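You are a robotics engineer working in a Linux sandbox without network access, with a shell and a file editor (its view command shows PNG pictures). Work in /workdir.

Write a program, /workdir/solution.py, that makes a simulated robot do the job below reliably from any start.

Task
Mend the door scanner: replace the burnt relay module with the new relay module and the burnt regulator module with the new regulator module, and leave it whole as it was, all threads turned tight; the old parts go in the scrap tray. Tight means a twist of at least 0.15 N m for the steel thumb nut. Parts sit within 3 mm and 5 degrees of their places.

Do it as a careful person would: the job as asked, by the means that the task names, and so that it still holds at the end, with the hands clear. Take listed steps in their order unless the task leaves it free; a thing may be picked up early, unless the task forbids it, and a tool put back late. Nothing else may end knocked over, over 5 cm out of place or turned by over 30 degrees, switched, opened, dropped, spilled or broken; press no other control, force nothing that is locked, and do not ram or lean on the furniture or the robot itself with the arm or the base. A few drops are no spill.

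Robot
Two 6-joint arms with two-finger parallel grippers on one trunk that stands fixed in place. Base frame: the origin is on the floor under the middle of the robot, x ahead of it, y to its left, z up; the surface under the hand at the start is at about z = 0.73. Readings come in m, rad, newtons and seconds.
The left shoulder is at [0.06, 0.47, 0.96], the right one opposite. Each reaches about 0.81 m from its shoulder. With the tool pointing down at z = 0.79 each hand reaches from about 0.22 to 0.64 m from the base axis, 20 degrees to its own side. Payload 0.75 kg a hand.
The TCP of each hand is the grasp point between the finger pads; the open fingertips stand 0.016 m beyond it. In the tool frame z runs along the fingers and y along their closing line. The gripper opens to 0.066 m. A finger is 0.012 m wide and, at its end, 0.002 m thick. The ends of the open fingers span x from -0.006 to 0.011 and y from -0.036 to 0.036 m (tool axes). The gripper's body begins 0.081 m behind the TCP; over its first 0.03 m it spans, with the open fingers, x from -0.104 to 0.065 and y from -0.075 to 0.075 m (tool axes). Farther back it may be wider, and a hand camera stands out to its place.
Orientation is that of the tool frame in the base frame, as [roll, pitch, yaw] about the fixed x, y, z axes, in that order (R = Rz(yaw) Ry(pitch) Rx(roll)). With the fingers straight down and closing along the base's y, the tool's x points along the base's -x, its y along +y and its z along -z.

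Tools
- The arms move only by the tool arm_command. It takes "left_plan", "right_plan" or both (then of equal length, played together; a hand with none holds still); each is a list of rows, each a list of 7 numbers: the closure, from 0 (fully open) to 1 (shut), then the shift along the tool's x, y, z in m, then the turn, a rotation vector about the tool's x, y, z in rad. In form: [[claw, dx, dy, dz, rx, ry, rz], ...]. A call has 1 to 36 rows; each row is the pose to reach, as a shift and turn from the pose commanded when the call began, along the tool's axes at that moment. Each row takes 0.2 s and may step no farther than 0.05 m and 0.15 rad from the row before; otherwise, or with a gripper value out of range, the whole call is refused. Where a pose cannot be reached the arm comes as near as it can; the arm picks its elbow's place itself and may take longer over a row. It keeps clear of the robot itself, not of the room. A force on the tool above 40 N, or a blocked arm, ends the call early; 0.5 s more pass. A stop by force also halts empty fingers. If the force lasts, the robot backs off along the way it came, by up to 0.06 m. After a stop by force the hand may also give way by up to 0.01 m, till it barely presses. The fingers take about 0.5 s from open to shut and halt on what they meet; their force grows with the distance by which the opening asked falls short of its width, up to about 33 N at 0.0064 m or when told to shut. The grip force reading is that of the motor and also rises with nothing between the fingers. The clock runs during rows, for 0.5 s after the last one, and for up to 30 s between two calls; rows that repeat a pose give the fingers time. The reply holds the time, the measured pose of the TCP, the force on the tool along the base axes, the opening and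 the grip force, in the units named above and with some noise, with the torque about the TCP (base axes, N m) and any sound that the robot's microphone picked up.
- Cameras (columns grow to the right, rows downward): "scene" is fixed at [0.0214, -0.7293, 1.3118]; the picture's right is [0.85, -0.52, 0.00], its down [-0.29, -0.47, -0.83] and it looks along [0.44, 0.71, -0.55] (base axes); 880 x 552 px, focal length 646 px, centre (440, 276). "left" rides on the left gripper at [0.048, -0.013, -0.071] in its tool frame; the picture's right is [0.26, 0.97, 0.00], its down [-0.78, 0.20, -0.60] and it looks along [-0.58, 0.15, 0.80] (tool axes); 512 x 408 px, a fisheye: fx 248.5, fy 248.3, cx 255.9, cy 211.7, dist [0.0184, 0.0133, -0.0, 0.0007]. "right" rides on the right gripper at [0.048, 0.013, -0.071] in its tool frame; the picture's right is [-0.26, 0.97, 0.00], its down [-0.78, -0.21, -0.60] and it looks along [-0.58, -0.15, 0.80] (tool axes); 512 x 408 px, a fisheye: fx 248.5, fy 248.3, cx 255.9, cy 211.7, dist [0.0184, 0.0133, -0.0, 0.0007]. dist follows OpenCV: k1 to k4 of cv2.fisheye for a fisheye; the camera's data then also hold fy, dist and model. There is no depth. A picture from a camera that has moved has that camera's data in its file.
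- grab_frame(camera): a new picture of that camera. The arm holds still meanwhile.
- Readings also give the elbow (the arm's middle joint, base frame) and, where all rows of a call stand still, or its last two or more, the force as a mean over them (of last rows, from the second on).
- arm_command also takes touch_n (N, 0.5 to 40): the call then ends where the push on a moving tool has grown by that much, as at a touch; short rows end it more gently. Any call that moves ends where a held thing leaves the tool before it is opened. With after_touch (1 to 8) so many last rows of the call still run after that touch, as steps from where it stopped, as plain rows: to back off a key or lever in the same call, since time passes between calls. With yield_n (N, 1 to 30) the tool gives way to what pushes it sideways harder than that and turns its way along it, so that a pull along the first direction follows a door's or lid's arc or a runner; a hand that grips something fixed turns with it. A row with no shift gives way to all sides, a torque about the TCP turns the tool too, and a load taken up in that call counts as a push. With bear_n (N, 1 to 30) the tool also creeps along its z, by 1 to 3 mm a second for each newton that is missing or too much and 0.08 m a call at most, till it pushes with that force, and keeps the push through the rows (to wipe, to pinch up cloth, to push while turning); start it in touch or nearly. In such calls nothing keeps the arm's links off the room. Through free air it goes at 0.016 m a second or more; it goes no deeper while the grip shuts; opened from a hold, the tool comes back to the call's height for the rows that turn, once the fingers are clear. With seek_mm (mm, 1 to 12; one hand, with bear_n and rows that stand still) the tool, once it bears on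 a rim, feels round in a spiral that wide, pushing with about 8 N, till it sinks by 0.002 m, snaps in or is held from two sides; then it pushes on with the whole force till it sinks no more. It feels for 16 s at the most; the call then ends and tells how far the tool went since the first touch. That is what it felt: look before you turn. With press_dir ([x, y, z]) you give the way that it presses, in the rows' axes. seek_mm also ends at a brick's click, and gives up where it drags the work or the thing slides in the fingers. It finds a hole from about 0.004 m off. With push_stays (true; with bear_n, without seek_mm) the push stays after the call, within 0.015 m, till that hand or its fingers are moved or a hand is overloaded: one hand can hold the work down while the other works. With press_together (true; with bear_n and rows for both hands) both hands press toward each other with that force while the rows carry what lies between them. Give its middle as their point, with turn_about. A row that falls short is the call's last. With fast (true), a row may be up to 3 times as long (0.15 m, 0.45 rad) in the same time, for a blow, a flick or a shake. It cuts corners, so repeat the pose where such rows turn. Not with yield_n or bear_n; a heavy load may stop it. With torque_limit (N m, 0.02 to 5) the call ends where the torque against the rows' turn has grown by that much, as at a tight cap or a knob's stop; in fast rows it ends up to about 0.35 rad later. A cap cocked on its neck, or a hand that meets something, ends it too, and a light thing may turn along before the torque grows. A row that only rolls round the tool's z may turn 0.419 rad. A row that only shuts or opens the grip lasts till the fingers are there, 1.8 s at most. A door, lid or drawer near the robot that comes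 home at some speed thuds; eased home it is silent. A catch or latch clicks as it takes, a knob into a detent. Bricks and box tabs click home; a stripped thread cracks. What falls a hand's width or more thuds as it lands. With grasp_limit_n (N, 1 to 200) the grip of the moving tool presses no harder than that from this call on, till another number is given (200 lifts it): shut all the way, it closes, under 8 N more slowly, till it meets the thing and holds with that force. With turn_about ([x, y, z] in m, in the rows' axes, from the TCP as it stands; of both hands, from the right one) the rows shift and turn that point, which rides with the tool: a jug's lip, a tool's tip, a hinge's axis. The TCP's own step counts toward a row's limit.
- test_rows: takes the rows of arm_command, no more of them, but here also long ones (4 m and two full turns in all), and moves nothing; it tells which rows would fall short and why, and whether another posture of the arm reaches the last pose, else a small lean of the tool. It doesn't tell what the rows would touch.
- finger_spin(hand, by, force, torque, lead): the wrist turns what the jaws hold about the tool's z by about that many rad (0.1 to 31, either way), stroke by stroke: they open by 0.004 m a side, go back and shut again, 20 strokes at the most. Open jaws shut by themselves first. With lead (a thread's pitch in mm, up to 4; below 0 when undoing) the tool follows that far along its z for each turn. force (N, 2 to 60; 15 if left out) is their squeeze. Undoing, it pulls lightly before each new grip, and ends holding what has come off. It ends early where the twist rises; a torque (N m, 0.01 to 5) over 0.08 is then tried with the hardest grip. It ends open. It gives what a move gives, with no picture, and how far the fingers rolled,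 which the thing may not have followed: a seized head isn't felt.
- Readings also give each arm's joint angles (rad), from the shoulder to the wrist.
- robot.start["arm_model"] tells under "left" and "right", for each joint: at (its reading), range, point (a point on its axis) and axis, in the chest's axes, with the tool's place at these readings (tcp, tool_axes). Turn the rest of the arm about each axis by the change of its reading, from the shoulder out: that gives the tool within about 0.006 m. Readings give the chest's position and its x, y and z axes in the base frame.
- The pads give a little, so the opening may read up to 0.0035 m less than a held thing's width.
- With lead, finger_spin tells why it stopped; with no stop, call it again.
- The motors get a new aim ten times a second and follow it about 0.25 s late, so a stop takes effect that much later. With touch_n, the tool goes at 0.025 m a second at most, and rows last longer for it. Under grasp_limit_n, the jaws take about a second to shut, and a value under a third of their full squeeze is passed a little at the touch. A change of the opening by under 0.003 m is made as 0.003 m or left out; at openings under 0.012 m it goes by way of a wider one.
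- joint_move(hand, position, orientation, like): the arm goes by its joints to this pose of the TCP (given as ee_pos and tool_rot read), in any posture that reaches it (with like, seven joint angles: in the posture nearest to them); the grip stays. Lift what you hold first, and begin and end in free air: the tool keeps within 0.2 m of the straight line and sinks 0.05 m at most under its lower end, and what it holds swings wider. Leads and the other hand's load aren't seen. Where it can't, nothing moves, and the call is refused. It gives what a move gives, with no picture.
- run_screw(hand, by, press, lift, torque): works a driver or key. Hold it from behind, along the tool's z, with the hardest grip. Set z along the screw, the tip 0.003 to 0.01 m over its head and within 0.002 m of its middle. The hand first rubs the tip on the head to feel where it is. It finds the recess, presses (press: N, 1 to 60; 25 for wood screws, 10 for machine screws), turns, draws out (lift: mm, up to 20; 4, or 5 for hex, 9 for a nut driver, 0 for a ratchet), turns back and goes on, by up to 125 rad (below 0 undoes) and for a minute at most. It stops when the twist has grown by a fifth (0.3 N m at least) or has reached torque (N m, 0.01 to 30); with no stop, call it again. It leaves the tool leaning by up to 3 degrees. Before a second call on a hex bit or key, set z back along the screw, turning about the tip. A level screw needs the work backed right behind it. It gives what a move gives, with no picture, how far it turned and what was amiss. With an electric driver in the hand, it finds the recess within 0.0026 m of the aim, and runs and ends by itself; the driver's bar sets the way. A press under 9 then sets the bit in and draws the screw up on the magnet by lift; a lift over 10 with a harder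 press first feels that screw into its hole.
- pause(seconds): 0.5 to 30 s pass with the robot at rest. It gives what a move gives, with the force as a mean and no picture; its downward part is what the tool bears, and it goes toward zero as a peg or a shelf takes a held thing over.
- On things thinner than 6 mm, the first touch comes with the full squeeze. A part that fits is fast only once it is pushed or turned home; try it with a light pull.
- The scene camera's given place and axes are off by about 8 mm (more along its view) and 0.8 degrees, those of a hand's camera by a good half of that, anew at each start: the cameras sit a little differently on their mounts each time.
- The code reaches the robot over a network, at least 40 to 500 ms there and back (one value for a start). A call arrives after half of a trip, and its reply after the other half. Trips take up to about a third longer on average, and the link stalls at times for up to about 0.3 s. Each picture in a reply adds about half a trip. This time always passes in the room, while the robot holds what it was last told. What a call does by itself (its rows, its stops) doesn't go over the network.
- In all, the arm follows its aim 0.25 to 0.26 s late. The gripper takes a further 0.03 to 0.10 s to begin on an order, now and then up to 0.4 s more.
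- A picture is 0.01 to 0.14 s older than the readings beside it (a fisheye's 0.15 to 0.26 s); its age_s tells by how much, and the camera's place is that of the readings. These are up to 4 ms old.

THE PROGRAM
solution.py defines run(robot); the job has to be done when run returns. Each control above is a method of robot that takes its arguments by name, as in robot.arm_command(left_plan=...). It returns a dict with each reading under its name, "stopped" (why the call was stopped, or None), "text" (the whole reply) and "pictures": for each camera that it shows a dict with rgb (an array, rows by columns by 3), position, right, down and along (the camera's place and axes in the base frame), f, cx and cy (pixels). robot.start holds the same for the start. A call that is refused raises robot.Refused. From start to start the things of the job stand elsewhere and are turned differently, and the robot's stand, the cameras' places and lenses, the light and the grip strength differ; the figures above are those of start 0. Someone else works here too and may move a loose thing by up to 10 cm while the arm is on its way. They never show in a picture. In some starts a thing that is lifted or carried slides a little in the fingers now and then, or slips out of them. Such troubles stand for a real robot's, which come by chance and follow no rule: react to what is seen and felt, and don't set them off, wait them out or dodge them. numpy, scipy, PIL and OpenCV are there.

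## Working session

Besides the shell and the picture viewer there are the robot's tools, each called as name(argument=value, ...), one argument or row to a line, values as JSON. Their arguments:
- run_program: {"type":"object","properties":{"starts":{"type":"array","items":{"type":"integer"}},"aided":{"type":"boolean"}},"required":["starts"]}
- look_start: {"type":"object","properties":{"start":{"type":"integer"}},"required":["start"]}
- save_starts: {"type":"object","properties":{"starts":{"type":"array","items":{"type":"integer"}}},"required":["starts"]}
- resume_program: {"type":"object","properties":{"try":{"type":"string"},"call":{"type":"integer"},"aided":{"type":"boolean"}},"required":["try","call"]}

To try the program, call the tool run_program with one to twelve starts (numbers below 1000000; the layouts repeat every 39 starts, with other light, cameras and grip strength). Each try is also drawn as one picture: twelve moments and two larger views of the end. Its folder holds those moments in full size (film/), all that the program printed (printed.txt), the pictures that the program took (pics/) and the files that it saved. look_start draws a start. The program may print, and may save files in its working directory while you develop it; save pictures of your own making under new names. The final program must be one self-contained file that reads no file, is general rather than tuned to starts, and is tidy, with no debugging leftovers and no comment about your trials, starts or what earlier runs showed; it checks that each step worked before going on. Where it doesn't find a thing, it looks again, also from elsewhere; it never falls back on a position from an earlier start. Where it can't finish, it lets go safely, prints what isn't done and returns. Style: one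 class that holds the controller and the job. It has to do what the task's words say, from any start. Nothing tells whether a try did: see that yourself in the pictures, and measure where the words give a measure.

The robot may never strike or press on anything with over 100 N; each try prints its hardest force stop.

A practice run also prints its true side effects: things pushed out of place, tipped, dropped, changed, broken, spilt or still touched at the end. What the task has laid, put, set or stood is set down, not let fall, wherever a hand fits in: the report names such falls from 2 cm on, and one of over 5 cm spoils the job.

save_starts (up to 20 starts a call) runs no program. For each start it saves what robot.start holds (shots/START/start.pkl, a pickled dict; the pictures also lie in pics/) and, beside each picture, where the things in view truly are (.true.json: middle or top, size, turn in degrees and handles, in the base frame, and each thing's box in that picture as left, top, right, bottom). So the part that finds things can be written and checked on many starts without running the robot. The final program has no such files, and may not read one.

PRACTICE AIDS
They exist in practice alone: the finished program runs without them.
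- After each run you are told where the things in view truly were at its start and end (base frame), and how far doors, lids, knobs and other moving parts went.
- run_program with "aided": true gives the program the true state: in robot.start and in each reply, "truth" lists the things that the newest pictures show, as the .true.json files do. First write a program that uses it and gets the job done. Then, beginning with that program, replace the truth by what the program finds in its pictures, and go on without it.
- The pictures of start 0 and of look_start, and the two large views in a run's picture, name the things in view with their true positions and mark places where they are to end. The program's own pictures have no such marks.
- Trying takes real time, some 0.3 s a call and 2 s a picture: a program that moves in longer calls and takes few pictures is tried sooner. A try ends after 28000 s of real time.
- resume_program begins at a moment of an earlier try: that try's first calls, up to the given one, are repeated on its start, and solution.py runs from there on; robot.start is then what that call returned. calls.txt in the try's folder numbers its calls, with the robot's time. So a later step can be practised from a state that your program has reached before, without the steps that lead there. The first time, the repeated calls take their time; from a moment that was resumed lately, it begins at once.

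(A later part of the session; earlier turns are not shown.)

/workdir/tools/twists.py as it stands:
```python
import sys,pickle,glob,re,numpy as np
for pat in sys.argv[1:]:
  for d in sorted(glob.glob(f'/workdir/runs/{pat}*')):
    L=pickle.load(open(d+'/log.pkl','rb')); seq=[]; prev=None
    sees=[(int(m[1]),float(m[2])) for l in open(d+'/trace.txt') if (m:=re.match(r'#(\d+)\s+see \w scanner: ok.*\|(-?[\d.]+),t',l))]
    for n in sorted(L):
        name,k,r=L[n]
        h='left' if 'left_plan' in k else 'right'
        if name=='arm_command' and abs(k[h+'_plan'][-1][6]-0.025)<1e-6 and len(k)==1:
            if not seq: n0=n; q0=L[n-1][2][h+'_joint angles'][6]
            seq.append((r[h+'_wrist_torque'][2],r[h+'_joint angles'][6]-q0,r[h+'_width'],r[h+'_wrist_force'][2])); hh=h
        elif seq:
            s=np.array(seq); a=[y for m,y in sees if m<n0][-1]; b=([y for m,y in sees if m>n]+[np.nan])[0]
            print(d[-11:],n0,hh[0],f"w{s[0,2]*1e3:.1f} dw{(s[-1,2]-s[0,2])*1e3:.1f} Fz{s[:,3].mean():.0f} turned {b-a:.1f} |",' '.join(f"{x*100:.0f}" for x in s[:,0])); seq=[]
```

```bash
cd /workdir && head -c 1500 runs/067_start154/calls.txt; echo; echo ...; tail -n 70 runs/067_start154/calls.txt | cut -c1-220; ls runs/067_start154/pics | tail -20
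```

```text
1 0.2 s grab_frame
2 3.5 s arm_command
3 3.8 s grab_frame
4 7.1 s arm_command
5 9.6 s arm_command
6 9.9 s grab_frame
7 14.2 s arm_command
8 16.7 s arm_command
9 17.0 s grab_frame
10 21.1 s arm_command
11 21.4 s grab_frame
12 26.6 s arm_command
13 28.9 s arm_command
14 29.2 s grab_frame
15 32.9 s arm_command
16 35.1 s arm_command
17 35.4 s grab_frame
18 40.0 s arm_command
19 40.3 s grab_frame
20 43.3 s arm_command
21 45.3 s arm_command
22 45.6 s grab_frame
23 48.6 s arm_command
24 50.8 s arm_command
25 53.2 s arm_command
26 55.4 s arm_command
27 55.7 s grab_frame
28 60.4 s arm_command
29 60.7 s grab_frame
30 63.7 s arm_command
31 65.7 s arm_command
32 66.0 s grab_frame
33 68.5 s arm_command
34 70.1 s arm_command
35 70.4 s grab_frame
36 79.5 s arm_command
37 79.9 s grab_frame
38 83.2 s arm_command
39 83.5 s grab_frame
40 111.9 s arm_command
41 113.7 s arm_command
42 116.4 s arm_command
43 116.7 s grab_frame
44 132.0 s arm_command
45 133.9 s arm_command
46 134.2 s grab_frame
47 146.9 s arm_command
48 147.3 s grab_frame
49 150.6 s arm_command
50 150.9 s grab_frame
51 170.8 s arm_command
52 171.7 s test_rows
53 172.0 s test_rows
54 175.2 s arm_command
55 175.5 s grab_frame
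56 177.3 s arm_command
57 177.7 s grab_frame
58 179.6 s arm_command
59 180.8 s arm_command
60 182.0 s arm_command
61 183.2 s arm_command
62 184.4 s arm_command
63 185.6 s arm_command
64 186.8 s arm_command
65 188.2 s arm_command
66 190.9 s arm_command
67 193.8 s arm_command
68 194.1 s grab_frame
69 196.6 s arm_c
...
903 1604.7 s grab_frame
904 1607.8 s arm_command
905 1611.0 s arm_command
906 1614.0 s arm_command
907 1615.4 s arm_command
908 1618.4 s arm_command
909 1621.5 s arm_command
910 1621.8 s grab_frame
911 1624.5 s arm_command
912 1628.2 s arm_command
913 1631.2 s arm_command
914 1632.7 s arm_command
915 1635.7 s arm_command
916 1638.7 s arm_command
917 1639.0 s grab_frame
918 1641.1 s arm_command
919 1647.2 s arm_command
920 1650.9 s arm_command
921 1652.3 s arm_command
922 1655.5 s arm_command
923 1655.8 s grab_frame
924 1658.0 s arm_command
925 1659.2 s arm_command
926 1660.4 s arm_command
927 1661.8 s arm_command
928 1663.2 s arm_command
929 1664.4 s arm_command
930 1665.6 s arm_command
931 1666.8 s arm_command
932 1668.0 s arm_command
933 1669.3 s arm_command
934 1670.5 s arm_command
935 1671.7 s arm_command
936 1672.9 s arm_command
937 1674.1 s arm_command
938 1675.3 s arm_command
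939 1676.6 s arm_command
940 1677.8 s arm_command
941 1679.2 s arm_command
942 1680.8 s arm_command
943 1682.9 s arm_command
944 1684.9 s arm_command
945 1685.3 s test_rows
946 1685.6 s test_rows
947 1688.2 s arm_command
948 1690.4 s arm_command
949 1690.7 s grab_frame
950 1693.1 s arm_command
951 1693.5 s grab_frame
952 1695.9 s arm_command
953 1697.1 s arm_command
954 1698.3 s arm_command
955 1699.5 s arm_command
956 1700.8 s arm_command
957 1702.2 s arm_command
958 1703.8 s arm_command
959 1706.0 s arm_command
960 1706.4 s grab_frame
961 1708.5 s arm_command
962 1710.2 s arm_command
963 1711.4 s arm_command
964 1712.6 s arm_command
965 1714.6 s arm_command
966 1714.9 s grab_frame
967 1716.9 s arm_command
968 1718.8 s arm_command
969 1719.8 s joint_move
970 1722.4 s arm_command
971 1724.6 s arm_command
972 1725.6 s joint_move
923_right.json
923_right.png
927_right.json
927_right.png
930_right.json
930_right.png
937_right.json
937_right.png
945_right.json
945_right.png
952_right.json
952_right.png
959_right.json
959_right.png
966_right.json
966_right.png
973_right.json
973_right.png
980_right.json
980_right.png
```

```bash
cd /workdir && sed -n 900,1330p solution.py
```

```text
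            return np.inf
        sunk = overlap(points, UP, self.fixtures)
        return max(0, sunk, -max(sunk, overlap(points, UP, others), overlap(skeleton(others), -UP, own)))

    def guesses(self, view, thing, place, within, rests):
        """Scores and poses in which the view may show a thing within some way of a place, the best first."""
        size, last, spots = np.linalg.norm(bounds([(thing.solids, np.eye(4))])[1][:2]), self.pose(thing), []
        area = np.clip(place[:2] + np.array([[-1], [1]]) * (within + size), *AREA)
        known = relief(view, self.others(thing))
        for rest, level in product(*((rests, LEVELS) if thing.mouth else (rests[:1], LEVELS[:1]))):
            lie = lying(thing.solids, rest)
            alikes = look_alikes(view, known, self.bodies(thing, lie), area, level, 3)
            spots += [(score, pose @ lie) for score, pose in alikes]
        poses = [pose for _, pose in sorted(spots, key=first_of, reverse=True)]
        if thing.mouth:
            seat = self.pose(self.scanner) @ thing.seat
            resting = (pose for pose in poses if self.misfit(thing, pose) < 0.02)
            poses = [*islice(resting, 8), last, seat, raised(seat, thing.mouth)]
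        spread = [size / 8, size / 8, 0.008, *[0.15 if thing.mouth else 0.05] * 2, 0.12]
        found = []
        for pose in poses:
            turned = sorted([pose, pose @ frame(axes=turn(np.pi * UP))], key=lambda each: -each[:3, 1] @ last[:3, 1])
            found += [self.match(view, thing, each, spread) for each in turned[:1 + thing.keyed]]
        found = [(score + DIM * self.scrapped(thing, pose), pose) for score, pose in found
                 if not thing.mouth or self.misfit(thing, pose) < 0.02]
        return sorted(found, key=first_of, reverse=True)

    # Moving

    def angles_for(self, hand, goal, angles):
        """The joint readings, near the given ones, at which the hand truly has this pose."""
        for _ in range(2):
            told = forward(hand.arm, angles)[0]
            angles = solve(hand.arm, goal @ inverse(true_pose(hand.arm, angles, hand.errors)) @ told, angles)
        return angles

    def posture(self, hand, goal):
        """The joint readings for a goal anywhere in reach, with the elbow up and the wrist's roll in its range."""
        way = stretch(hand.arm, goal)
        angles = np.array([np.arctan2(way[1], way[0]), 0.5, 1.3, 0, 1.3, 0])
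        angles[5] = yaw_of(forward(hand.arm, angles)[0][:3, :3].T @ goal[:3, :3])
        angles = self.angles_for(hand, goal, angles)
        angles[5] = (angles[5] + np.pi) % (2 * np.pi) - np.pi
        return angles

    def reaches(self, hand, pose):
        """Whether a hand gets to a pose along its fingers, clear of the robot and of the ends of its joints' ranges."""
        near, there = (self.posture(hand, each) for each in (backed(pose, 0.06), backed(pose, -0.005)))
        low, high = hand.arm.limits
        if strain(hand.arm, pose) == np.inf or np.any(np.minimum([near, there] - low, high - [near, there]) < RESERVE):
            return False
        commands = [forward(hand.arm, angles)[0] for angles in [*np.linspace(hand.angles, near, 9), there]]
        return "fall short" not in self.robot.test_rows(**self.rows_for(hand, commands))["text"]

    def upright(self, hand, point, roll):
        """The pose that points straight down at a point with the wrist at this roll."""
        pose = frame(point, DOWN)
        return moved(pose, np.zeros(3), (self.posture(hand, pose)[5] - roll) * UP)

    @staticmethod
    def rows_for(hand, commands):
        """The rows for these commanded poses, with rotation vectors that don't flip over at half a turn."""
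        rows, last = [], np.zeros(3)
        for command in commands:
            step = TIPS @ inverse(hand.command) @ command @ inverse(TIPS)
            twist = turn_of(step)
            last = twist - 2 * np.pi * unit(twist) * (twist @ last < -np.pi)
            rows.append(np.r_[1 - hand.opening / OPEN, step[:3, 3], last].tolist())
        return {f"{hand.name}_plan": rows}

    def send(self, hand, commands, **options):
        """Run the hand through these commanded poses, a row each."""
        reply = self.read(self.robot.arm_command(**self.rows_for(hand, commands), **options))
        short = "out of reach" in reply["text"]
        hand.command, hand.resting = hand.reading if reply["stopped"] or short else commands[-1], False
        if self.held(hand) and hand.width < EMPTY:
            raise RuntimeError(f"the {self.held(hand).name} has slipped out of the fingers")
        if short:
            raise RuntimeError(f"the {hand.name} hand fell short")
        if reply["stopped"] and "torque_limit" not in options:
            raise RuntimeError(f"the {hand.name} hand was stopped: {reply['stopped']}")
        return reply

    def follow(self, hand, path, free=True, lift=0, **options):
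        """Lead the joints through these angles, each commanded ahead by as much as friction and a load hold it back.

        In free air, where the joints come to rest shows how much that is.
        """
        start, last, ways, commands = hand.angles, hand.angles, np.zeros(6), []
        lift += self.load(hand)
        for angles in path:
            moves = np.abs(angles - last) > 0.4 * JERK
            ways, last = np.where(moves, np.sign(angles - last), ways), np.where(moves, angles, last)
            aim = angles + hand.lag[:, 0] + hand.lag[:, 1] * ways + lift * forward(hand.arm, angles)[1][2] / STIFFNESS
            aim = np.clip(aim, *hand.arm.limits)
            commands.append(forward(hand.arm, aim)[0])
        calls = int(max(len(path) / 36, np.abs(path[-1] - start).sum() / 2.9)) + 1
        for rows in np.array_split(np.array(commands), calls):
            reply = self.send(hand, rows, fast=True, **options)
            if reply["stopped"]:
                return reply
        for joint in np.flatnonzero(ways * (free and not lift)):
            row, doubt = np.array([1, ways[joint]]), hand.lag_doubt[joint]
            doubt += np.diag([0.1 + 4 * np.linalg.norm(last[:5] - start[:5]), 0.02]) * JERK[joint] ** 2
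            gain = doubt @ row / (row @ doubt @ row + JERK[joint] ** 2)
            surprise = np.clip(aim[joint] - hand.angles[joint] - row @ hand.lag[joint], -0.02, 0.02)
            hand.lag[joint] = np.clip(hand.lag[joint] + gain * surprise, (-0.04, 0), (0.04, 0.02))
            doubt -= np.outer(gain, row @ doubt)
        return reply

    def line(self, hand, goal, pace=0.025, sweep=0.28):
        """Joint angles along a straight line of the fingertips, the hand turning as the joints would turn it."""
        first, last, start = hand.angles, self.posture(hand, goal), self.pose(hand)[:3, 3]
        count = int(max(np.linalg.norm(goal[:3, 3] - start) / pace, np.linalg.norm(last - first) / sweep)) + 1
        path = []
        for share in np.r_[np.arange(1, count) / count, 1 - 0.3 / count, 1]:
            angles = first + share * (last - first)
            axes = true_pose(hand.arm, angles, hand.errors)[:3, :3]
            path.append(self.angles_for(hand, frame(start + share * (goal[:3, 3] - start), axes), angles))
        return path + path[-1:]

    def go(self, hand, goal, pace=0.025, sweep=0.28, **options):
        return self.follow(hand, self.line(hand, goal, pace, sweep), **options)

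    def settle(self, hand, goal, near=0.0007, point=np.zeros(3)):
        """Bring a point of the hand to where it would be at the goal, with the least motion of the joints.

        The joints stick and slip, so after some corrections less and less is asked.
        """
        goal, tolerance = goal @ frame(point), near * np.array([1, 1, 1.6, 20, 20, 10])
        if np.linalg.norm(difference(goal, self.pose(hand) @ frame(point)) / tolerance) > 6:
            self.go(hand, goal @ frame(-point), pace=0.015)
        for count in range(11):
            pose = self.pose(hand)
            miss = difference(goal, pose @ frame(point)) / tolerance
            if np.linalg.norm(miss) < max(1.2, 0.5 * count - 1.3):
                return
            slope = carried(pose[:3, :3] @ point) @ forward(hand.arm, hand.angles)[1] / tolerance[:, None]
            step = np.linalg.solve(slope.T @ slope + np.diag(0.02 / JERK ** 2), slope.T @ miss)
            self.follow(hand, [hand.angles + step] * 2)
        if np.linalg.norm(goal[:3, 3] - apply(self.pose(hand), point)) > 0.005:
            raise RuntimeError(f"something is in the way of the {hand.name} hand")

    def sink(self, hand, depth):
        """Lower the hand by its shoulder alone, so that no other joint's lag can lead it astray."""
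        step = np.eye(6)[1] * depth / -forward(hand.arm, hand.angles)[1][2, 1]
        self.follow(hand, [hand.angles + share * step for share in (0.3, 0.65, 1, 1)], free=False)

    def grip(self, hand, opening, squeeze=FIRM):
        hand.opening = min(opening, OPEN)
        self.send(hand, [hand.command] * 2, grasp_limit_n=squeeze)

    def travel(self, hand, goal):
        """Bring the hand and its load to a goal, or as near over it as keeps them above all things on the way."""
        start = self.pose(hand)
        poses = [start] + [true_pose(hand.arm, angles, hand.errors) for angles in self.line(hand, goal)[:-1]]
        own = np.vstack([hand_points(max(hand.width, hand.opening)), skeleton(self.bodies(hand, np.eye(4)))])
        points = np.vstack([apply(raised(pose, -pose[2, 3]), own) for pose in poses])
        level = overlap(points, UP, self.others(hand) + self.fixtures, MARGIN)
        if level > start[2, 3] + 2 * MM:
            self.go(hand, raised(start, level - start[2, 3]), pace=0.01 if self.held(hand) else 0.02)
        self.go(hand, raised(goal, max(0, level - goal[2, 3])), pace=0.01 if self.load(hand) else 0.025)

    def rest(self, hand):
        if not hand.resting:
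            self.travel(hand, frame((0.33, 0.3 * hand.side, BOARD_TOP + 0.17), DOWN))
            hand.resting = True

    def reset_command(self, hand):
        """Command a hand in free air to where it is: after a stop, what it was last told is known only roughly."""
        command = hand.reading
        self.read(self.robot.joint_move(**hand.here))
        hand.command = command

    def other_hand(self, hand):
        return self.hands[hand is self.hands[0]]

    def make_way_for(self, hand):
        self.rest(self.other_hand(hand))

    # Finding things

    def hand_near(self, place):
        return min(self.hands, key=lambda hand: np.linalg.norm(place[:2] - hand.arm.points[1, :2]))

    def look_over(self, hand, place, height, roll):
        """Look from this height over a place on the board, or from as near to it as the hand gets."""
        shoulder = hand.arm.points[1]
        way = np.r_[max(place[0], 0.27), place[1], shoulder[2]] - shoulder
        reach = np.sqrt(0.575 ** 2 - (BOARD_TOP + height - WRIST[2] - shoulder[2]) ** 2)
        point = standing(shoulder + unit(way) * np.clip(np.linalg.norm(way), 0.25, reach), 0, BOARD_TOP + height)[:3, 3]
        self.make_way_for(hand)
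        hand.opening = OPEN
        self.travel(hand, self.upright(hand, point, roll))
        view = self.look(hand)
        self.see_fingers(view)
        return view

    def find(self, view, thing):
        """Look for a lost thing round about under a view, and then more closely where it seems to be.

        The more often the search has failed, the less likeness it takes for a closer look.
        """
        score, pose = self.best_guess(view, thing)
        if score > LIKELY - 0.05 * self.setbacks and thing.mouth:
            self.inspect(thing, pose)
        elif score > LIKELY:
            self.locate(self.look_over(self.hand_near(pose[:3, 3]), pose[:3, 3], 0.15, 0), thing)

    def best_guess(self, view, thing):
        return max(self.guesses(view, thing, view.pose[:3, 3], 0.2, RESTS[:3]), key=first_of, default=(0, None))

    def locate(self, view, thing):
        """Whether a view from over the scanner or the tray shows it plainly; if so, its pose is taken from there."""
        score, pose = self.best_guess(view, thing)
        if score < PLAIN:
            return False
        if thing.lost:
            ray = pose[:3, 3] - view.pose[:3, 3]
            on_board = pose[:3, 3] + ray * (BOARD_TOP - pose[2, 3]) / ray[2]
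            self.attach(thing, None, standing(on_board, yaw_of(pose)), 0.015 * FLAT)
        seen = self.see(view, thing, guess=pose @ inverse(self.pose(thing))) > 0
        thing.lost &= not seen
        return seen

    def inspect(self, thing, pose):
        """Look closely from two sides at where a part seems to lie, and settle whether and how it does."""
        low, high = bounds(self.bodies(thing, pose))
        place, height = (low + high) / 2, high[2] - BOARD_TOP + 0.03 + 0.25 * np.linalg.norm(high - low)
        rolls = self.random.uniform(-1, 1) + np.array([-1.2, 1.2])
        views = [self.look_over(self.hand_near(place), place, height, roll) for roll in rolls]
        before, trials = self.beliefs(), []
        for view, other in (views, views[::-1]):
            for _, guess in self.guesses(view, thing, place, 0.015, RESTS)[:4]:
                self.attach(thing, None, guess, ANYHOW)
                scores = [self.see(view, thing, 0.2, np.eye(4)), self.see(other, thing, 0.2)]
                scores += [resemblance(each, self.bodies(thing), self.others(thing)) for each in views]
                score = np.average(scores, weights=(2, 2, 1, 1)) - 10 * self.misfit(thing, self.pose(thing))
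                trials.append((score + DIM * self.scrapped(thing, self.pose(thing)), self.beliefs()))
                self.believe(*before)
        score, beliefs = max(trials, key=first_of, default=(0, None))
        if score > LIKELY:
            self.believe(*beliefs)
            thing.lost = False
            self.see_home(thing)

    def see_home(self, thing):
        """Note if a part has come to lie where it belongs: a burnt module in the tray, a nut on its own stud."""
        on_scanner = inverse(self.pose(self.scanner) @ thing.seat) @ self.pose(thing)
        on_stud = tilt_of(on_scanner) < 0.2 and np.all(np.abs(on_scanner[:3, 3]) < (0.003, 0.003, 0.009))
        if self.scrapped(thing, self.pose(thing)):
            self.attach(thing, self.tray, inverse(self.pose(self.tray)) @ self.pose(thing))
        elif thing.name.endswith("nut") and on_stud:
            self.attach(thing, self.scanner, raised(thing.seat, THREAD))

    def seek(self, things):
        """Look for those of these things that are lost, first where they last were and then all over the board."""
        sweep = [(x, side * y) for x, y in ((0.38, 0.16), (0.36, 0.34), (0.5, 0.2), (0.28, 0.1)) for side in (1, -1)]
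        looks = [*product(self.traces, (0, 2, -2)), *((np.array(place), roll) for roll in (0, 2) for place in sweep)]
        if self.setbacks > 2:
            self.random.shuffle(looks)
        while lost := [thing for thing in things if thing.lost]:
            if not looks:
                raise RuntimeError(f"can't find the {' or the '.join(thing.name for thing in lost)}")
            place, roll = looks.pop(0)
            view = self.look_over(self.hand_near(place), place, 0.17, roll)
            for thing in lost:
                self.find(view, thing)
        self.traces = []

    def survey(self):
        """Find the scanner and the tray, and choose a work place that both arms reach."""
        for hand in self.hands:
            self.see_fingers(self.look(hand))
            self.rest(hand)
        self.seek([self.scanner, self.tray])
        near = self.hand_near(self.pose(self.scanner)[:3, 3])
        for hand in (near, self.other_hand(near)):
            self.calibrate(hand)
        self.board = self.pose(self.scanner)
        self.fixtures = [(solids, self.board @ pose) for solids, pose in SURROUNDINGS]
        self.work_place = standing((max(WORK_X, self.board[0, 3] + BOARD[0, 0] + 0.03), 0))

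    def calibrate(self, hand):
        """Learn an arm's errors by looking at the scanner from three sides."""
        seen = 0
        for height, roll in ((0.15, 0), (0.13, 1.5), (0.13, -1.5), (0.17, 0.7), (0.17, -0.7)):
            view = self.look_over(hand, self.pose(self.scanner)[:3, 3], height, roll)
            seen += (seen and self.see(view, self.scanner) > 0) or self.locate(view, self.scanner)
            if seen == 3:
                return
        if not seen:
            raise RuntimeError(f"the {hand.name} camera doesn't make out the scanner")

    def confirm(self, view, thing):
        """Make sure that a thing is where it should be, allowing for a small shift."""
        carrier = thing.parent or thing
        for shift, least in ((0.001, SURE), (0.006, 0.5)):
            self.loosen(carrier, shift * FLAT)
            if self.see(view, carrier, least):
                return
        self.lose(carrier)
        raise RuntimeError(f"the {carrier.name} isn't where it was")

    def check_on(self, hand, thing):
        self.confirm(self.look_over(hand, self.pose(thing)[:3, 3], 0.13, 0), thing)

    def patrol(self):
        """Look whether the loose parts still lie where they did."""
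        for hand in self.hands:
            things = [thing for thing in self.loose() if self.hand_near(self.pose(thing)[:3, 3]) is hand]
            if things:
                self.rest(hand)
                view = self.look(hand)
            for thing in things:
                model = edges_of(view, self.bodies(thing), self.others(thing))
                share = fit(view, model, self.pose(thing)[:3, 3], np.diag(0.002 * FLAT + 0.002))[1]
                if share is not None and share < 0.25:
                    self.lose(thing)

    def scanner_is_down(self, hand):
        spread = [0.003, 0.003, 0.003, 0.05, 0.05, 0.04]
        score, pose = self.match(self.look(hand), self.scanner, self.pose(self.scanner), spread)
        return score > SURE and apply(pose, [(0, -0.066, 0), (0, 0.066, 0)])[:, 2].max() < BOARD_TOP + 0.005

    # Planning

    def way_of_scanner(self):
        """Boxes round the scanner on its way from where it is to the work place."""
        way = difference(self.work_place, self.pose(self.scanner))
        return [bounds(self.bodies(self.scanner, moved(self.pose(self.scanner), share * way[:3], share * way[3:])))
                for share in np.linspace(0, 1, 6)]

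    def hand_for(self, nut):
        return self.hand_near(apply(self.work_place, nut.seat[:3, 3]))

    def spaces(self, solids, yaw, hands, taken):
        """Poses all over the board for solids, the cheapest first, with their cost, which grows as room gets short."""
        grid = np.array(list(product(*(np.arange(first, last, 0.005) for first, last in BOARD.T), [0])))
        places = apply(self.board, grid)
        low, high = bounds([(solids, standing((0, 0), yaw, 0))])
        box = places + low, places + high
        room = [gap_between(box, other) - 0.025 - 0.35 * max(high[2], other[1][2] - BOARD_TOP) for other in taken]
        reach = np.min([np.linalg.norm((places - hand.arm.points[1])[:, :2], axis=1) for hand in hands], 0)
        room += [0.565 - reach, reach - 0.26, *((grid + low)[:, :2] - BOARD[0]).T, *(BOARD[1] - (grid + high)[:, :2]).T]
        if high[2] > 0.045:
            room.append(gap_between(box, apply(self.work_place, [(-0.04, -0.27, 0), (0.04, 0.27, 0)])))
        room = np.min(room, 0)
        ways = np.linalg.norm(places - self.work_place[:3, 3], axis=1)
        costs = ways - 2 * np.minimum(room, 0.01) - 50 * np.minimum(room, 0)
        costs[room < -0.02] = np.inf
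        while costs.min() < np.inf:
            best = costs.argmin()
            yield costs[best], standing(places[best], yaw)
            costs[np.linalg.norm(places - places[best], axis=1) < 0.05] = np.inf

    def free_places(self, thing):
        """Costs and poses of other places on the board for a part; a nut leaves the best ones to the larger parts."""
        taken = [self.box(each) for each in [*self.loose(), self.tray] if each is not thing] + self.way_of_scanner()
        hands, askew, places = self.hands, 0.5 * (thing.solids[0, 5] > 0.04), []
        if thing.name.endswith("nut"):
            for each in (self.things[name] for name in STACK if self.things[name].parent is self.scanner):
                best = islice(self.spaces(each.solids, 0, hands, taken), 1)
                taken += [bounds([(each.solids, pose)]) for _, pose in best]
            hands = [self.hand_for(thing)]
        for yaw in np.arange(-3, 5) * np.pi / 4:
            for cost, pose in self.spaces(thing.solids, yaw, hands, taken):
                same = np.linalg.norm((pose - self.pose(thing))[:3, 3]) < 0.03
                places.append((cost + 0.05 * abs(yaw) + askew * abs(np.sin(yaw)) + 0.5 * same, pose))
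        return places

    def plan(self, thing, goals, hands, grasps):
        """The best way to take a thing for one of these goals, each with its cost, or None if there is none.

        Where the hand would come down before the thing does, the goal is tipped: the thing is righted as far as may be.
        After setbacks the costs are shuffled a little, so that the same way isn't tried again and again.
        """
        for hand in self.hands:
            self.rest(hand)
        here, others, options = self.pose(thing), self.others(thing) + self.fixtures, []
        for number, (cost, width, grasp) in enumerate(grasps):
            lean = np.pi - tilt_of(here @ grasp)
            if lean < 1 and goals:
                drawback, lie = landing(thing.name, width, grasp)
                ends = np.array([goal for _, goal in goals]) @ lie
                cost += lean + drawback + 0.2 * max(self.setbacks - 1, 0) * self.random.random()
                for hand in hands:
                    costs = cost + strain(hand.arm, here @ grasp) + strain(hand.arm, ends @ grasp)
                    options += [(each + price, number, hand, end)
                                for each, (price, _), end in zip(costs, goals, ends) if each < np.inf]

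        @cache
        def fitted(number):
            _, width, grasp = grasps[number]
            for opening in np.minimum(width + np.array([0.02, 0.01]), OPEN):
                back = crowding(here @ grasp, (opening + 0.005, width + 0.004), others + self.bodies(thing))
                if back < 0.006:
                    return SimpleNamespace(grasp=backed(grasp, back), width=width, opening=opening)

        @cache
        def at_hand(number, side):
            return fitted(number) and self.reaches(self.hands[side], here @ fitted(number).grasp)

        fit_options = (each for each in sorted(options, key=first_of) if at_hand(each[1], each[2] is self.hands[1]))
        for _, number, hand, goal in islice(fit_options, 600):
            poses = [goal @ fitted(number).grasp]
            if tilt_of(goal) > 0.6 and abs(poses[0][2, 1]) < 0.5:
                poses.append(moved(poses[0], 0.01 * UP, np.pi * UP))
            widths = [fitted(number).width + 0.02]
            if all(crowding(pose, widths, others) < 0.002 and self.reaches(hand, pose) for pose in poses):
                return SimpleNamespace(hand=hand, goal=goal, **vars(fitted(number)))
        return None

    # Handling

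    def pick(self, thing, plan):
        hand = plan.hand
        hand.opening = plan.opening
        self.travel(hand, backed(self.pose(thing) @ plan.grasp, 0.05))
        self.confirm(self.look(hand), thing)
        self.settle(hand, backed(self.pose(thing) @ plan.grasp, 0.028), near=0.002)
        self.confirm(self.look(hand), thing)
        self.settle(hand, backed(self.pose(thing) @ plan.grasp, 0.003), near=0.001)
        self.settle(hand, self.pose(thing) @ plan.grasp)
        self.grip(hand, 0)
        if not -0.005 < hand.width - plan.width < 0.003:
            self.lose(thing.parent or thing)
            raise RuntimeError(f"the fingers missed the {thing.name}")

    def take(self, hand, thing, grasp, goal):
        """Note that a hand holds a thing, and where it can set it down if anything goes wrong."""
```

```bash
cd /workdir && sed -n 1330,1730p solution.py
```

```text
        """Note that a hand holds a thing, and where it can set it down if anything goes wrong."""
        hand.refuge = goal if thing.parent else self.pose(thing)
        if thing.home is None:
            thing.home = self.pose(thing)
        self.attach(thing, hand, inverse(grasp), IN_HAND, np.zeros(3))

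    def fetch(self, thing, plan):
        self.make_way_for(plan.hand)
        self.pick(thing, plan)
        self.take(plan.hand, thing, plan.grasp, plan.goal)

    def see_held(self, view, thing):
        """Measure how a thing sits in the fingers, allowing for it having slid."""
        for slide in (0.3, 4):
            self.loosen(thing, slide * IN_HAND * [1, 0.2, 1, 0.2, 1, 0.2], np.zeros(3))
            if self.see(view, thing):
                return

    def release(self, hand, thing, parent, local):
        self.attach(thing, parent, local, (0.002 if parent is None else 0.0004) * FLAT)
        self.follow(hand, [hand.angles] * 2, free=False)
        self.grip(hand, hand.width + 0.018)
        self.go(hand, backed(self.pose(hand), 0.035), pace=0.01)

    def set_down(self, hand, thing, place):
        """Carry a held thing to a place, lower it till it stands, let go and look how it has come to lie."""
        self.travel(hand, place @ inverse(thing.local))
        self.see_held(self.look(hand), thing)
        self.settle(hand, raised(place, 0.002) @ inverse(thing.local), near=0.0035 if thing.weight else 0.0015)
        self.sink(hand, self.pose(thing)[2, 3] - place[2, 3] + 0.0005)
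        pose, upright = self.pose(thing), tilt_of(place) < 0.05
        self.release(hand, thing, None, standing(pose[:3, 3], yaw_of(pose), place[2, 3]) if upright else pose)
        self.see_home(thing)
        if thing.parent is None and upright:
            self.confirm(self.look(hand), thing)
        elif thing.parent is None:
            self.rest(hand)
            self.lose(thing)
            self.seek([thing])

    def move(self, thing, plan):
        self.fetch(thing, plan)
        self.set_down(plan.hand, thing, plan.goal)

    def put_aside(self, thing):
        """Move a part to a free place or, if no hand gets at it, move what lies next to it."""
        gaps = [(gap_between(self.box(thing), self.box(each)), each) for each in self.loose() if each is not thing]
        for each in [thing] + [each for gap, each in sorted(gaps, key=first_of) if gap < 0.06]:
            plan = self.plan(each, self.free_places(each), self.hands, grasps_of(each.pinches, np.pi))
            if plan:
                return self.move(each, plan)
        if thing.parent is None:
            self.lose(thing)
        raise RuntimeError(f"no hand gets at the {thing.name}")

    def plan_or_shift(self, thing, goals, hands, grasps):
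        """Plan how to take a loose part for one of these poses, first moving it or its neighbours if that is needed."""
        for _ in range(3):
            plan = self.plan(thing, [(0, goal) for goal in goals], hands, grasps)
            if plan:
                return plan
            self.put_aside(thing)
            self.tidy()
        raise RuntimeError(f"no hand can bring the {thing.name} to its place")

    def untidy(self, thing):
        """Whether a part that is still needed lies askew, against another or in the scanner's way."""
        own = self.box(thing)
        gaps = [gap_between(own, self.box(each)) for each in [*self.loose(), self.tray] if each is not thing]
        gaps += [gap_between(own, box) - 0.018 for box in self.way_of_scanner()[1:]]
        return not thing.name.startswith("burnt") and (tilt_of(self.pose(thing)) > 0.17 or min(gaps) < 0)

    def tidy(self):
        """Find all lost things, and put the untidy ones aside from the top down."""
        for _ in range(6):
            self.seek(self.things.values())
            things = [thing for thing in self.loose() if self.untidy(thing)]
            if not things:
                return
            self.put_aside(max(things, key=lambda thing: self.box(thing)[1][2]))

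    def review(self, hand, thing, shift=0.0005):
        """Measure where a held thing and the scanner are now, and return the thing's pose on the scanner."""
        view = self.look(hand)
        self.see_held(view, thing)
        self.loosen(self.scanner, shift * FLAT)
        self.see(view, self.scanner)
        return inverse(self.pose(self.scanner)) @ self.pose(thing)

    def line_up(self, hand, thing, mouth):
        """Bring a held thing just over a pose on the scanner."""
        for approach, height in ((self.travel, 0.02), (self.go, 0.008)):
            approach(hand, self.pose(self.scanner) @ raised(mouth, height) @ inverse(thing.local))
            self.review(hand, thing, 0.001)

    def hover(self, hand, thing, goal):
        """Hold a thing where a turn of the shoulder alone would lower it to a goal."""
        slant = forward(hand.arm, hand.angles)[1][:3, 1]
        over = moved(goal, 0.002 * slant / slant[2])
        self.settle(hand, over @ inverse(thing.local), near=0.0005, point=thing.local[:3, 3])

    def slip_on(self, hand, thing, seat):
        """Feel a held thing onto the studs, lifting it between tries."""
        mouth = raised(seat, thing.mouth)
        ends = np.array([(0, -1, 0), (0, 1, 0)]) * 0.8 * thing.solids[0, 5]
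        self.line_up(hand, thing, mouth)
        for aside in spiral(12, 0.0007):
            goal = moved(self.pose(self.scanner) @ mouth, aside)
            self.hover(hand, thing, goal)
            for depth in (0.0045, 0.008):
                self.sink(hand, self.pose(thing)[2, 3] - goal[2, 3] + depth)
                sunk = mouth[2, 3] - apply(self.review(hand, thing), ends)[:, 2]
                if sunk.min() > 0.002:
                    return
                if sunk.mean() < 0.001:
                    break
        raise RuntimeError(f"the {thing.name} doesn't go on")

    def wiggle_in(self, hand, thing):
        """Rub a held module lightly over its sockets till it sinks into them."""
        mouth = raised(thing.seat, thing.mouth)
        self.line_up(hand, thing, mouth)
        for shift in spiral(6, 0.001):
            goal = moved(self.pose(self.scanner) @ mouth, shift)
            self.hover(hand, thing, goal)
            self.sink(hand, 0.005)
            for aside in spiral(10, 0.0012):
                self.go(hand, moved(goal, aside - 0.003 * UP) @ inverse(thing.local), free=False, lift=-6)
                if self.pose(thing)[2, 3] < goal[2, 3] - 0.003:
                    break
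            if self.review(hand, thing, 0.001)[2, 3] < mouth[2, 3] - 0.002:
                return
        raise RuntimeError(f"the {thing.name} doesn't go in")

    # The steps of the job

    def carry_scanner(self, place):
        if np.linalg.norm(difference(place, self.pose(self.scanner)) * [1, 1, 1, 0, 0, 0.1]) > 0.006:
            plan = self.plan(self.scanner, [(0, place)], self.hands, grasps_of(self.scanner.pinches, LEAN))
            if plan is None:
                raise RuntimeError("the scanner is out of reach")
            self.move(self.scanner, plan)

    def bring_scanner(self):
        self.carry_scanner(self.work_place)

    def return_scanner(self):
        if self.scanner.home is not None:
            self.carry_scanner(self.scanner.home)

    def on_nut(self, hand, nut, roll, rise=0.0):
        return self.upright(hand, apply(self.pose(nut), NUT_GRASP[:3, 3] + rise * UP), roll)

    def grip_nut(self, hand, nut, roll, squeeze):
        """Take a new hold of a nut on its stud, with the wrist at this roll."""
        if hand.opening == 0:
            self.grip(hand, 0.036)
        self.go(hand, self.on_nut(hand, nut, roll))
        self.confirm(self.look(hand), nut)
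        self.settle(hand, self.on_nut(hand, nut, roll), near=0.0008)
        self.grip(hand, 0, squeeze)
        if not -0.004 < hand.width - nut.pinches[0].width < 0.001:
            self.lose(nut)
            raise RuntimeError(f"the fingers missed the {nut.name}")

    def turn_nut(self, hand, nut, roll, **options):
        """Roll the wrist to this angle with the nut, following its thread."""
        start = hand.angles[5]
        reply = self.go(hand, self.on_nut(hand, nut, roll, (start - roll) * PITCH / (2 * np.pi)), free=False, **options)
        height = nut.local[2, 3] + (start - hand.angles[5]) * PITCH / (2 * np.pi)
        nut.local = raised(nut.seat, np.clip(height - nut.seat[2, 3], 0, THREAD))
        return reply

    def come_to_nut(self, hand, nut, roll):
        self.make_way_for(hand)
        hand.opening = 0.04
        self.travel(hand, self.on_nut(hand, nut, roll, 0.03))
        self.confirm(self.look(hand), nut)
        self.settle(hand, self.on_nut(hand, nut, roll, 0.014), near=0.0015)

    def unscrew(self, hand, nut):
        """Break a nut loose and turn it till it is past the end of its thread."""
        self.grip_nut(hand, nut, ROLL, FIRM)
        self.turn_nut(hand, nut, ROLL - 0.8, sweep=0.06)
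        self.turn_nut(hand, nut, -ROLL)
        while turns_on(nut) > 0.1:
            self.grip_nut(hand, nut, ROLL, LIGHT)
            self.turn_nut(hand, nut, -ROLL)
        self.grip_nut(hand, nut, ROLL, FIRM)
        self.turn_nut(hand, nut, 0)

    def take_off_nut(self, nut):
        """Unscrew a nut and lay it aside. One that merely lies on its stud is just lifted: turning would jam it."""
        if nut.parent is None:
            return
        hand, places = self.hand_for(nut), self.free_places(nut)
        if not places:
            raise RuntimeError(f"no room on the board for the {nut.name}")
        place = self.upright(hand, min(places, key=first_of)[1][:3, 3], 0) @ frame(axes=DOWN)
        self.come_to_nut(hand, nut, ROLL)
        if turns_on(nut) > 0.1:
            self.unscrew(hand, nut)
        else:
            self.grip_nut(hand, nut, 0, FIRM)
        on_stud, gripped = nut.local, self.pose(hand)
        self.take(hand, nut, NUT_GRASP, place)
        self.go(hand, raised(gripped, 0.02), pace=0.004, free=False)
        if not self.scanner_is_down(hand):
            self.go(hand, gripped, pace=0.004, free=False)
            self.attach(nut, self.scanner, raised(on_stud, -PITCH))
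            raise RuntimeError(f"the {nut.name} is still on its thread")
        self.set_down(hand, nut, place)

    def take_off(self, thing):
        while thing.parent is not None:
            self.put_aside(thing)

    def leaning(self, hand, point):
        """A grasp across the scanner that leans to the hand's own side and so leaves room for the other hand."""
        return frame(point, turn(hand.side * np.pi / 2 * UP) @ turn((0, LEAN, 0)) @ DOWN)

    def hold_down(self, hand, y):
        """Press the back plate on the board with the fingertips, on both sides of its circuit board."""
        touch = self.leaning(hand, (0, y, 0.0083))
        self.make_way_for(hand)
        hand.opening = 0.057
        self.travel(hand, raised(self.pose(self.scanner) @ touch, 0.04))
        self.confirm(self.look(hand), self.scanner)
        self.settle(hand, raised(self.pose(self.scanner) @ touch, 0.004), near=0.001)
        for force in (0, 8, 16):
            self.go(hand, raised(self.pose(self.scanner) @ touch, -0.002), pace=0.003, free=False, lift=-force)

    def pull(self, hand, thing, goal):
        """Draw a module out of its sockets while the other hand holds the scanner down."""
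        holder, top = self.other_hand(hand), thing.pinches[0]
        self.hold_down(holder, thing.seat[1, 3] + 0.058 * holder.side)
        grasp = self.leaning(hand, top.pose[:3, 3] - 0.0027 * UP)
        self.pick(thing, SimpleNamespace(hand=hand, grasp=grasp, width=top.width, opening=top.width + 0.02))
        gripped = self.pose(hand)
        self.sounds = ""
        for force in range(0, 16, 2):
            self.go(hand, raised(gripped, 0.004), free=False, lift=force)
            if "pop" in self.sounds or self.pose(hand)[2, 3] > gripped[2, 3] + 0.006:
                break
        self.take(hand, thing, grasp, goal)
        self.go(hand, raised(gripped, 0.025), pace=0.008, free=False)
        if not self.scanner_is_down(hand):
            self.go(hand, gripped, pace=0.005, free=False)
            self.attach(thing, self.scanner, thing.seat)
            raise RuntimeError(f"the {thing.name} doesn't come out")

    def scrap(self, thing, offset):
        hand = self.hand_near(self.pose(self.tray)[:3, 3])
        if thing.parent is not self.tray:
            self.check_on(hand, self.tray)
        places = [self.pose(self.tray) @ standing((0, offset), yaw, 0.004) for yaw in np.arange(4) * np.pi / 2]
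        if thing.parent is self.scanner:
            self.pull(hand, thing, places[0])
            self.set_down(hand, thing, places[0])
            self.make_way_for(hand)
        elif thing.parent is None:
            self.move(thing, self.plan_or_shift(thing, places, self.hands, grasps_of(thing.pinches, np.pi)))
        if thing.parent is not self.tray:
            raise RuntimeError(f"the {thing.name} isn't in the tray")

    def fetch_for_seat(self, thing, hands, grasps, yaws=(0,)):
        """Take up a part with a hand that can seat it, after a look at the scanner, which the part may then hide."""
        seat = self.pose(self.scanner) @ thing.seat
        plan = self.plan_or_shift(thing, [moved(seat, np.zeros(3), yaw * UP) for yaw in yaws], hands, grasps)
        self.check_on(plan.hand, self.scanner)
        self.fetch(thing, plan)
        return plan.hand

    def plug_in(self, thing):
        hand = self.fetch_for_seat(thing, self.hands, grasps_of(thing.pinches[:1], LEAN))
        self.sounds = ""
        self.wiggle_in(hand, thing)
        goal = self.pose(self.scanner) @ thing.seat @ inverse(thing.local)
        for force in range(8, 30, 4):
            snapped = "snap" in self.sounds
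            self.go(hand, raised(goal, -0.001), free=False, lift=-force)
            if snapped:
                break
        self.go(hand, goal, free=False)
        if "snap" not in self.sounds:
            raise RuntimeError(f"the {thing.name} didn't snap in")
        self.release(hand, thing, self.scanner, thing.seat)

    def put_on(self, thing):
        hand = self.fetch_for_seat(thing, self.hands, grasps_of(thing.pinches[:1], LEAN))
        self.slip_on(hand, thing, thing.seat)
        for depth in (0.001, 0.003, 0.005):
            goal = raised(self.pose(self.scanner) @ thing.seat, -depth)
            self.go(hand, goal @ inverse(thing.local), pace=0.005, free=False)
            gap = self.review(hand, thing)[2, 3] - thing.seat[2, 3]
            if gap < 0.001:
                break
        if gap > 0.003:
            raise RuntimeError(f"the {thing.name} sticks on the studs")
        self.release(hand, thing, self.scanner, thing.seat)

    def start_nut(self, hand, nut):
        """Bring a nut from the board, feel it onto its stud and give it its first turn."""
        self.attach(nut, None, standing(self.pose(nut)[:3, 3], 0, self.pose(nut)[2, 3]), 0.001 * (FLAT + np.eye(6)[2]))
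        self.fetch_for_seat(nut, [hand], grasps_of(nut.pinches, 0), yaws=(0, 2, 4))
        stud = (self.pose(self.scanner) @ nut.seat)[:3, 3]
        axes = (self.upright(hand, stud, -ROLL) @ nut.local)[:3, :3]
        self.slip_on(hand, nut, inverse(self.pose(self.scanner)) @ frame(stud, axes))
        self.attach(nut, self.scanner, raised(nut.seat, THREAD))
        self.go(hand, self.on_nut(hand, nut, -ROLL, -0.001), free=False)
        self.turn_nut(hand, nut, ROLL, lift=-2)

    def screw_on(self, nut):
        hand = self.hand_for(nut)
        if nut.parent is None:
            self.start_nut(hand, nut)
        else:
            self.come_to_nut(hand, nut, -ROLL)
        while turns_on(nut) < THREAD / PITCH - 1.1:
            self.grip_nut(hand, nut, -ROLL, LIGHT)
            self.turn_nut(hand, nut, ROLL)
        self.tighten(hand, nut)
        self.grip(hand, 0.04)
        self.go(hand, raised(self.pose(hand), 0.03))

    def tighten(self, hand, nut):
        """Turn a nut slowly till it bears, and on in small steps till the twist is well over tight, friction apart."""
        for _ in range(4):
            self.grip_nut(hand, nut, -ROLL, FIRM)
            if self.turn_nut(hand, nut, ROLL, sweep=0.12, torque_limit=0.12)["stopped"]:
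                break
        self.grip_nut(hand, nut, -1, FIRM)
        self.turn_nut(hand, nut, hand.angles[5], lift=-4)
        twists = []
        for _ in range(40):
            self.send(hand, [hand.command @ frame(axes=turn(0.025 * UP))] * 2)
            twists.append(hand.torque[2])
            if sum(twists[-3:]) / 3 > 2 * TIGHT or sum(twists[-8:]) / 8 > 1.7 * TIGHT:
                return
        raise RuntimeError(f"the {nut.name} doesn't get tight")

    def steps(self):
        things = self.things
        nuts = [things["left nut"], things["right nut"]]
        yield "find the scanner and the tray", self.survey
        yield "bring the scanner within reach", self.bring_scanner
        for hand in self.hands:
            yield f"calibrate the {hand.name} arm", self.calibrate, hand
        for nut in nuts:
            yield f"take off the {nut.name}", self.take_off_nut, nut
        for name in STACK:
            yield f"take off the {name}", self.take_off, things[name]
        for name, offset in (("relay", 0.033), ("regulator", -0.033)):
            yield f"put the burnt {name} in the tray", self.scrap, things[f"burnt {name}"], offset
            yield f"plug in the new {name}", self.plug_in, things[f"new {name}"]
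        for name in reversed(STACK):
            yield f"put the {name} back", self.put_on, things[name]
        for nut in nuts:
            yield f"screw the {nut.name} tight", self.screw_on, nut
        yield "put the scanner back in its place", self.return_scanner

    def free_hands(self):
        """Set down what the hands hold and take them out of the way."""
        for hand in sorted((each for each in self.hands if not each.resting), key=lambda each: each.opening):
            thing, refuge, hand.refuge = self.held(hand), hand.refuge, None
            if thing and hand.width > EMPTY and refuge is not None:
                self.set_down(hand, thing, refuge)
            elif thing:
                self.lose(thing)
            self.grip(hand, hand.opening or hand.width + 0.018)
            with suppress(RuntimeError):
                self.go(hand, backed(self.pose(hand), 0.02), pace=0.01)
        for hand in self.hands:
            self.rest(hand)
            self.reset_command(hand)

    def attempt(self, step, *arguments):
        """Do a step, with all things in order first; after trouble, free the hands and begin it again."""
        for self.setbacks in range(8):
            try:
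                if self.setbacks:
                    self.free_hands()
                if self.work_place is not None and step != self.free_hands:
                    self.patrol()
                    self.tidy()
                step(*arguments)
                return True
            except (RuntimeError, ValueError, self.robot.Refused) as trouble:
                print(f"Trouble: {trouble}")
        return False

    def mend(self):
        steps = list(self.steps())
        while steps and self.attempt(*steps[0][1:]):
            steps.pop(0)
        self.attempt(self.free_hands)
        print("Not done: " + "; ".join(step[0] for step in steps) if steps else "The scanner is mended.")


def run(robot):
    Mender(robot).mend()
```

```bash
cd /workdir && cat tools/nuttruth.py && ./py tools/twists.py 062_ 066_ | cut -c1-200
```

```text
import sys,pickle,glob,numpy as np
L=pickle.load(open(glob.glob(f'/workdir/runs/{sys.argv[1]}*')[0]+'/log.pkl','rb'))
for n in range(int(sys.argv[2]),int(sys.argv[3])+1):
    name,k,r=L[n]
    if name=='grab_frame' and r.get('truth'):
        print(n,[(t['name'][:12],np.round(np.array(t['centre'])*1e3,1).tolist(),t['yaw'],t['tilt']) for t in r['truth'] if 'centre' in t and ('nut' in t['name'] or 'plate' in t['name'])])
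    if r.get('heard'): print(n,r['heard'])
62_start124 832 l w21.7 dw0.0 Fz7 turned 0.1 | 13 29 27 29 30 32
62_start124 936 r w21.7 dw-0.6 Fz6 turned -0.3 | 8 15 8 12 3 0 6 8 11 11 12 11 12 19 20 21 25 31 30 28 33
62_start125 761 l w21.5 dw-0.4 Fz5 turned 0.1 | 2 7 3 5 11 15 18 23 26 26 30 30 30 33
62_start125 875 r w21.3 dw-0.2 Fz5 turned -0.5 | 4 0 7 11 15 22 27 27 29 34 32
62_start126 758 l w21.8 dw-0.7 Fz5 turned -0.2 | 17 24 26 22 20 24 21 21 19 20 13 20 14 13 12 9 7 10 13 21 21 30 36 33
62_start126 874 r w21.1 dw0.0 Fz5 turned 0.3 | 7 6 18 23 19 26 26 28 28 30 37
62_start127 781 l w21.5 dw-0.4 Fz6 turned -0.1 | 6 9 5 4 7 9 10 12 15 10 12 16 21 21 23 26 23 30 36 29
62_start127 905 r w21.5 dw0.0 Fz5 turned 0.3 | 22 24 28 34 32
62_start128 749 l w21.6 dw-0.5 Fz7 turned 0.0 | 5 4 8 -3 4 6 12 19 20 19 24 28 24 32 30 32
62_start128 857 r w21.2 dw0.0 Fz6 turned 0.0 | 29 25 31 34 38
62_start129 776 l w21.1 dw0.0 Fz-3 turned -1.1 | 18 26 32 29 32
62_start129 878 r w21.8 dw-0.7 Fz8 turned 0.3 | 13 11 10 11 9 13 8 5 9 -1 1 10 7 17 16 19 19 23 23 27 27 32 33
62_start130 721 l w20.9 dw0.3 Fz7 turned -0.1 | 12 22 20 28 25 28 35 29
62_start130 821 r w21.2 dw0.0 Fz1 turned 0.1 | 4 4 5 13 15 19 24 28 32 36
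62_start131 775 l w21.1 dw0.0 Fz8 turned -0.2 | 15 26 28 25 31 38
62_start131 880 r w21.1 dw0.0 Fz-3 turned -2.3 | 9 11 21 24 24 22 27 28 34 29
62_start132 812 l w21.3 dw0.0 Fz-0 turned -1.1 | 13 27 30 32 32
62_start132 905 r w21.3 dw-0.2 Fz7 turned 0.0 | 3 -1 4 8 13 21 24 24 30 31 32
62_start133 832 l w21.7 dw-0.6 Fz5 turned -0.1 | 14 11 13 15 10 5 4 11 18 16 22 27 30 30 24 34 29
62_start133 950 r w21.0 dw0.1 Fz0 turned -1.1 | 17 20 23 25 21 24 27 32 28 32
62_start134 789 l w21.3 dw-0.2 Fz5 turned 0.0 | 4 5 16 20 26 27 27 30 31 35
62_start134 897 r w21.7 dw-0.6 Fz7 turned 0.1 | 18 23 27 28 23 27 24 25 19 21 21 17 13 7 10 8 2 -1 3 12 15 17 22 31 26 32 36
62_start135 792 l w21.8 dw0.0 Fz2 turned -0.3 | 11 22 25 22 24 29 28 27 28
62_start135 908 r w21.0 dw0.1 Fz6 turned 0.0 | 13 22 23 23 30 29 31 34
66_start146 889 l w21.5 dw-0.4 Fz-5 turned -2.0 | 3 7 10 5 17 15 25 25 27 26 23 30 30 35
66_start146 995 r w21.5 dw0.3 Fz-3 turned -1.7 | 17 17 26 24 27 26 25 26 29 24
66_start147 847 l w21.8 dw-0.7 Fz4 turned 0.1 | 14 16 21 22 22 26 29 24 28 15 24 22 12 12 10 10 8 5 4 2 9 19 21 25 26 36 31
66_start147 1032 r w21.8 dw-0.7 Fz4 turned 0.0 | 10 11 9 11 5 -2 10 13 10 21 20 24 27 25 29 30 34
66_start148 851 l w21.6 dw0.3 Fz-4 turned -1.2 | 13 19 25 26 28 31 26 30 24
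66_start148 969 r w21.0 dw0.0 Fz-2 turned -0.1 | 23 26 31 30 33
66_start149 1087 l w21.1 dw0.0 Fz8 turned 0.2 | 10 5 9 16 15 21 24 28 27 31 33
66_start149 1198 r w21.1 dw0.0 Fz4 turned 0.0 | 20 19 23 28 25 29 30 31
66_start150 875 l w21.4 dw0.4 Fz-1 turned -1.4 | 16 29 22 31 29 21 34 31
66_start150 975 r w21.8 dw0.0 Fz6 turned 0.1 | 20 19 31 32 28
66_start151 876 l w21.1 dw0.0 Fz3 turned 0.1 | 3 8 12 18 21 27 29 34 31
66_start151 977 r w21.1 dw0.0 Fz-3 turned -1.4 | 22 27 29 32 29 35
66_start152 857 l w21.5 dw0.0 Fz3 turned -0.2 | 14 13 16 26 25 27 28 29 29 35
66_start152 991 r w21.8 dw-0.7 Fz-1 turned 0.2 | 17 19 18 14 17 14 13 9 7 7 5 5 10 13 14 17 26 27 28 31 33
66_start153 861 l w22.0 dw-0.8 Fz5 turned 0.0 | 9 15 11 17 12 10 9 7 -3 6 7 12 17 23 26 20 27 24 27 28 31
66_start153 977 r w21.6 dw-0.4 Fz6 turned 0.2 | 21 23 21 23 21 25 18 22 17 16 16 13 10 6 3 -1 4 4 10 18 14 21 25 28 35 34
```

```bash
cd /workdir && cat > tools/inside.py <<'EOF'
import sys,glob,re,cv2,numpy as np
tiles=[]
for d in sorted(glob.glob(f'/workdir/runs/{sys.argv[1]}*')):
    files=sorted(glob.glob(d+'/pics/*.png'),key=lambda f:int(f.split('/')[-1].split('_')[0]))
    best=(0,None,None)
    for f in files[len(files)//2:]:
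        if 'scene' in f: continue
        im=cv2.imread(f); hsv=cv2.cvtColor(im,cv2.COLOR_BGR2HSV); h,s,v=[hsv[...,k].astype(int) for k in range(3)]
        green=((h>55)&(h<88)&(s>110)&(v>35)).astype(np.uint8)
        green=cv2.morphologyEx(green,cv2.MORPH_OPEN,np.ones((2,2)))
        if green.sum()<150: continue
        hull=np.zeros_like(green); cv2.fillConvexPoly(hull,cv2.convexHull(cv2.findNonZero(green)),1); hull=cv2.dilate(hull,np.ones((15,15)))>0
        if hull.sum()>40000: continue
        yellow=((h>18)&(h<33)&(s>130)&(v>70)&hull).sum(); red=(((h<5)|(h>170))&(s>140)&(v>60)&hull).sum()
        score=min(yellow,red)
        if score>best[0]: best=(score,f,np.argwhere(hull).mean(0))
    im=cv2.imread(best[1]); y,x=best[2].astype(int)
    im=cv2.copyMakeBorder(im,120,120,120,120,cv2.BORDER_CONSTANT)[y:y+240,x:x+240]
    im=cv2.resize(im,(400,400),interpolation=cv2.INTER_CUBIC)
    cv2.putText(im,d[-3:]+' '+best[1].split('/')[-1],(4,16),0,0.55,(0,255,255),2); tiles.append(im)
while len(tiles)%4: tiles.append(tiles[0]*0)
cv2.imwrite('/workdir/view/inside.png',np.vstack([np.hstack(tiles[i:i+4]) for i in range(0,len(tiles),4)]))
EOF
./py tools/inside.py 067_
```

```text
(no output)
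```

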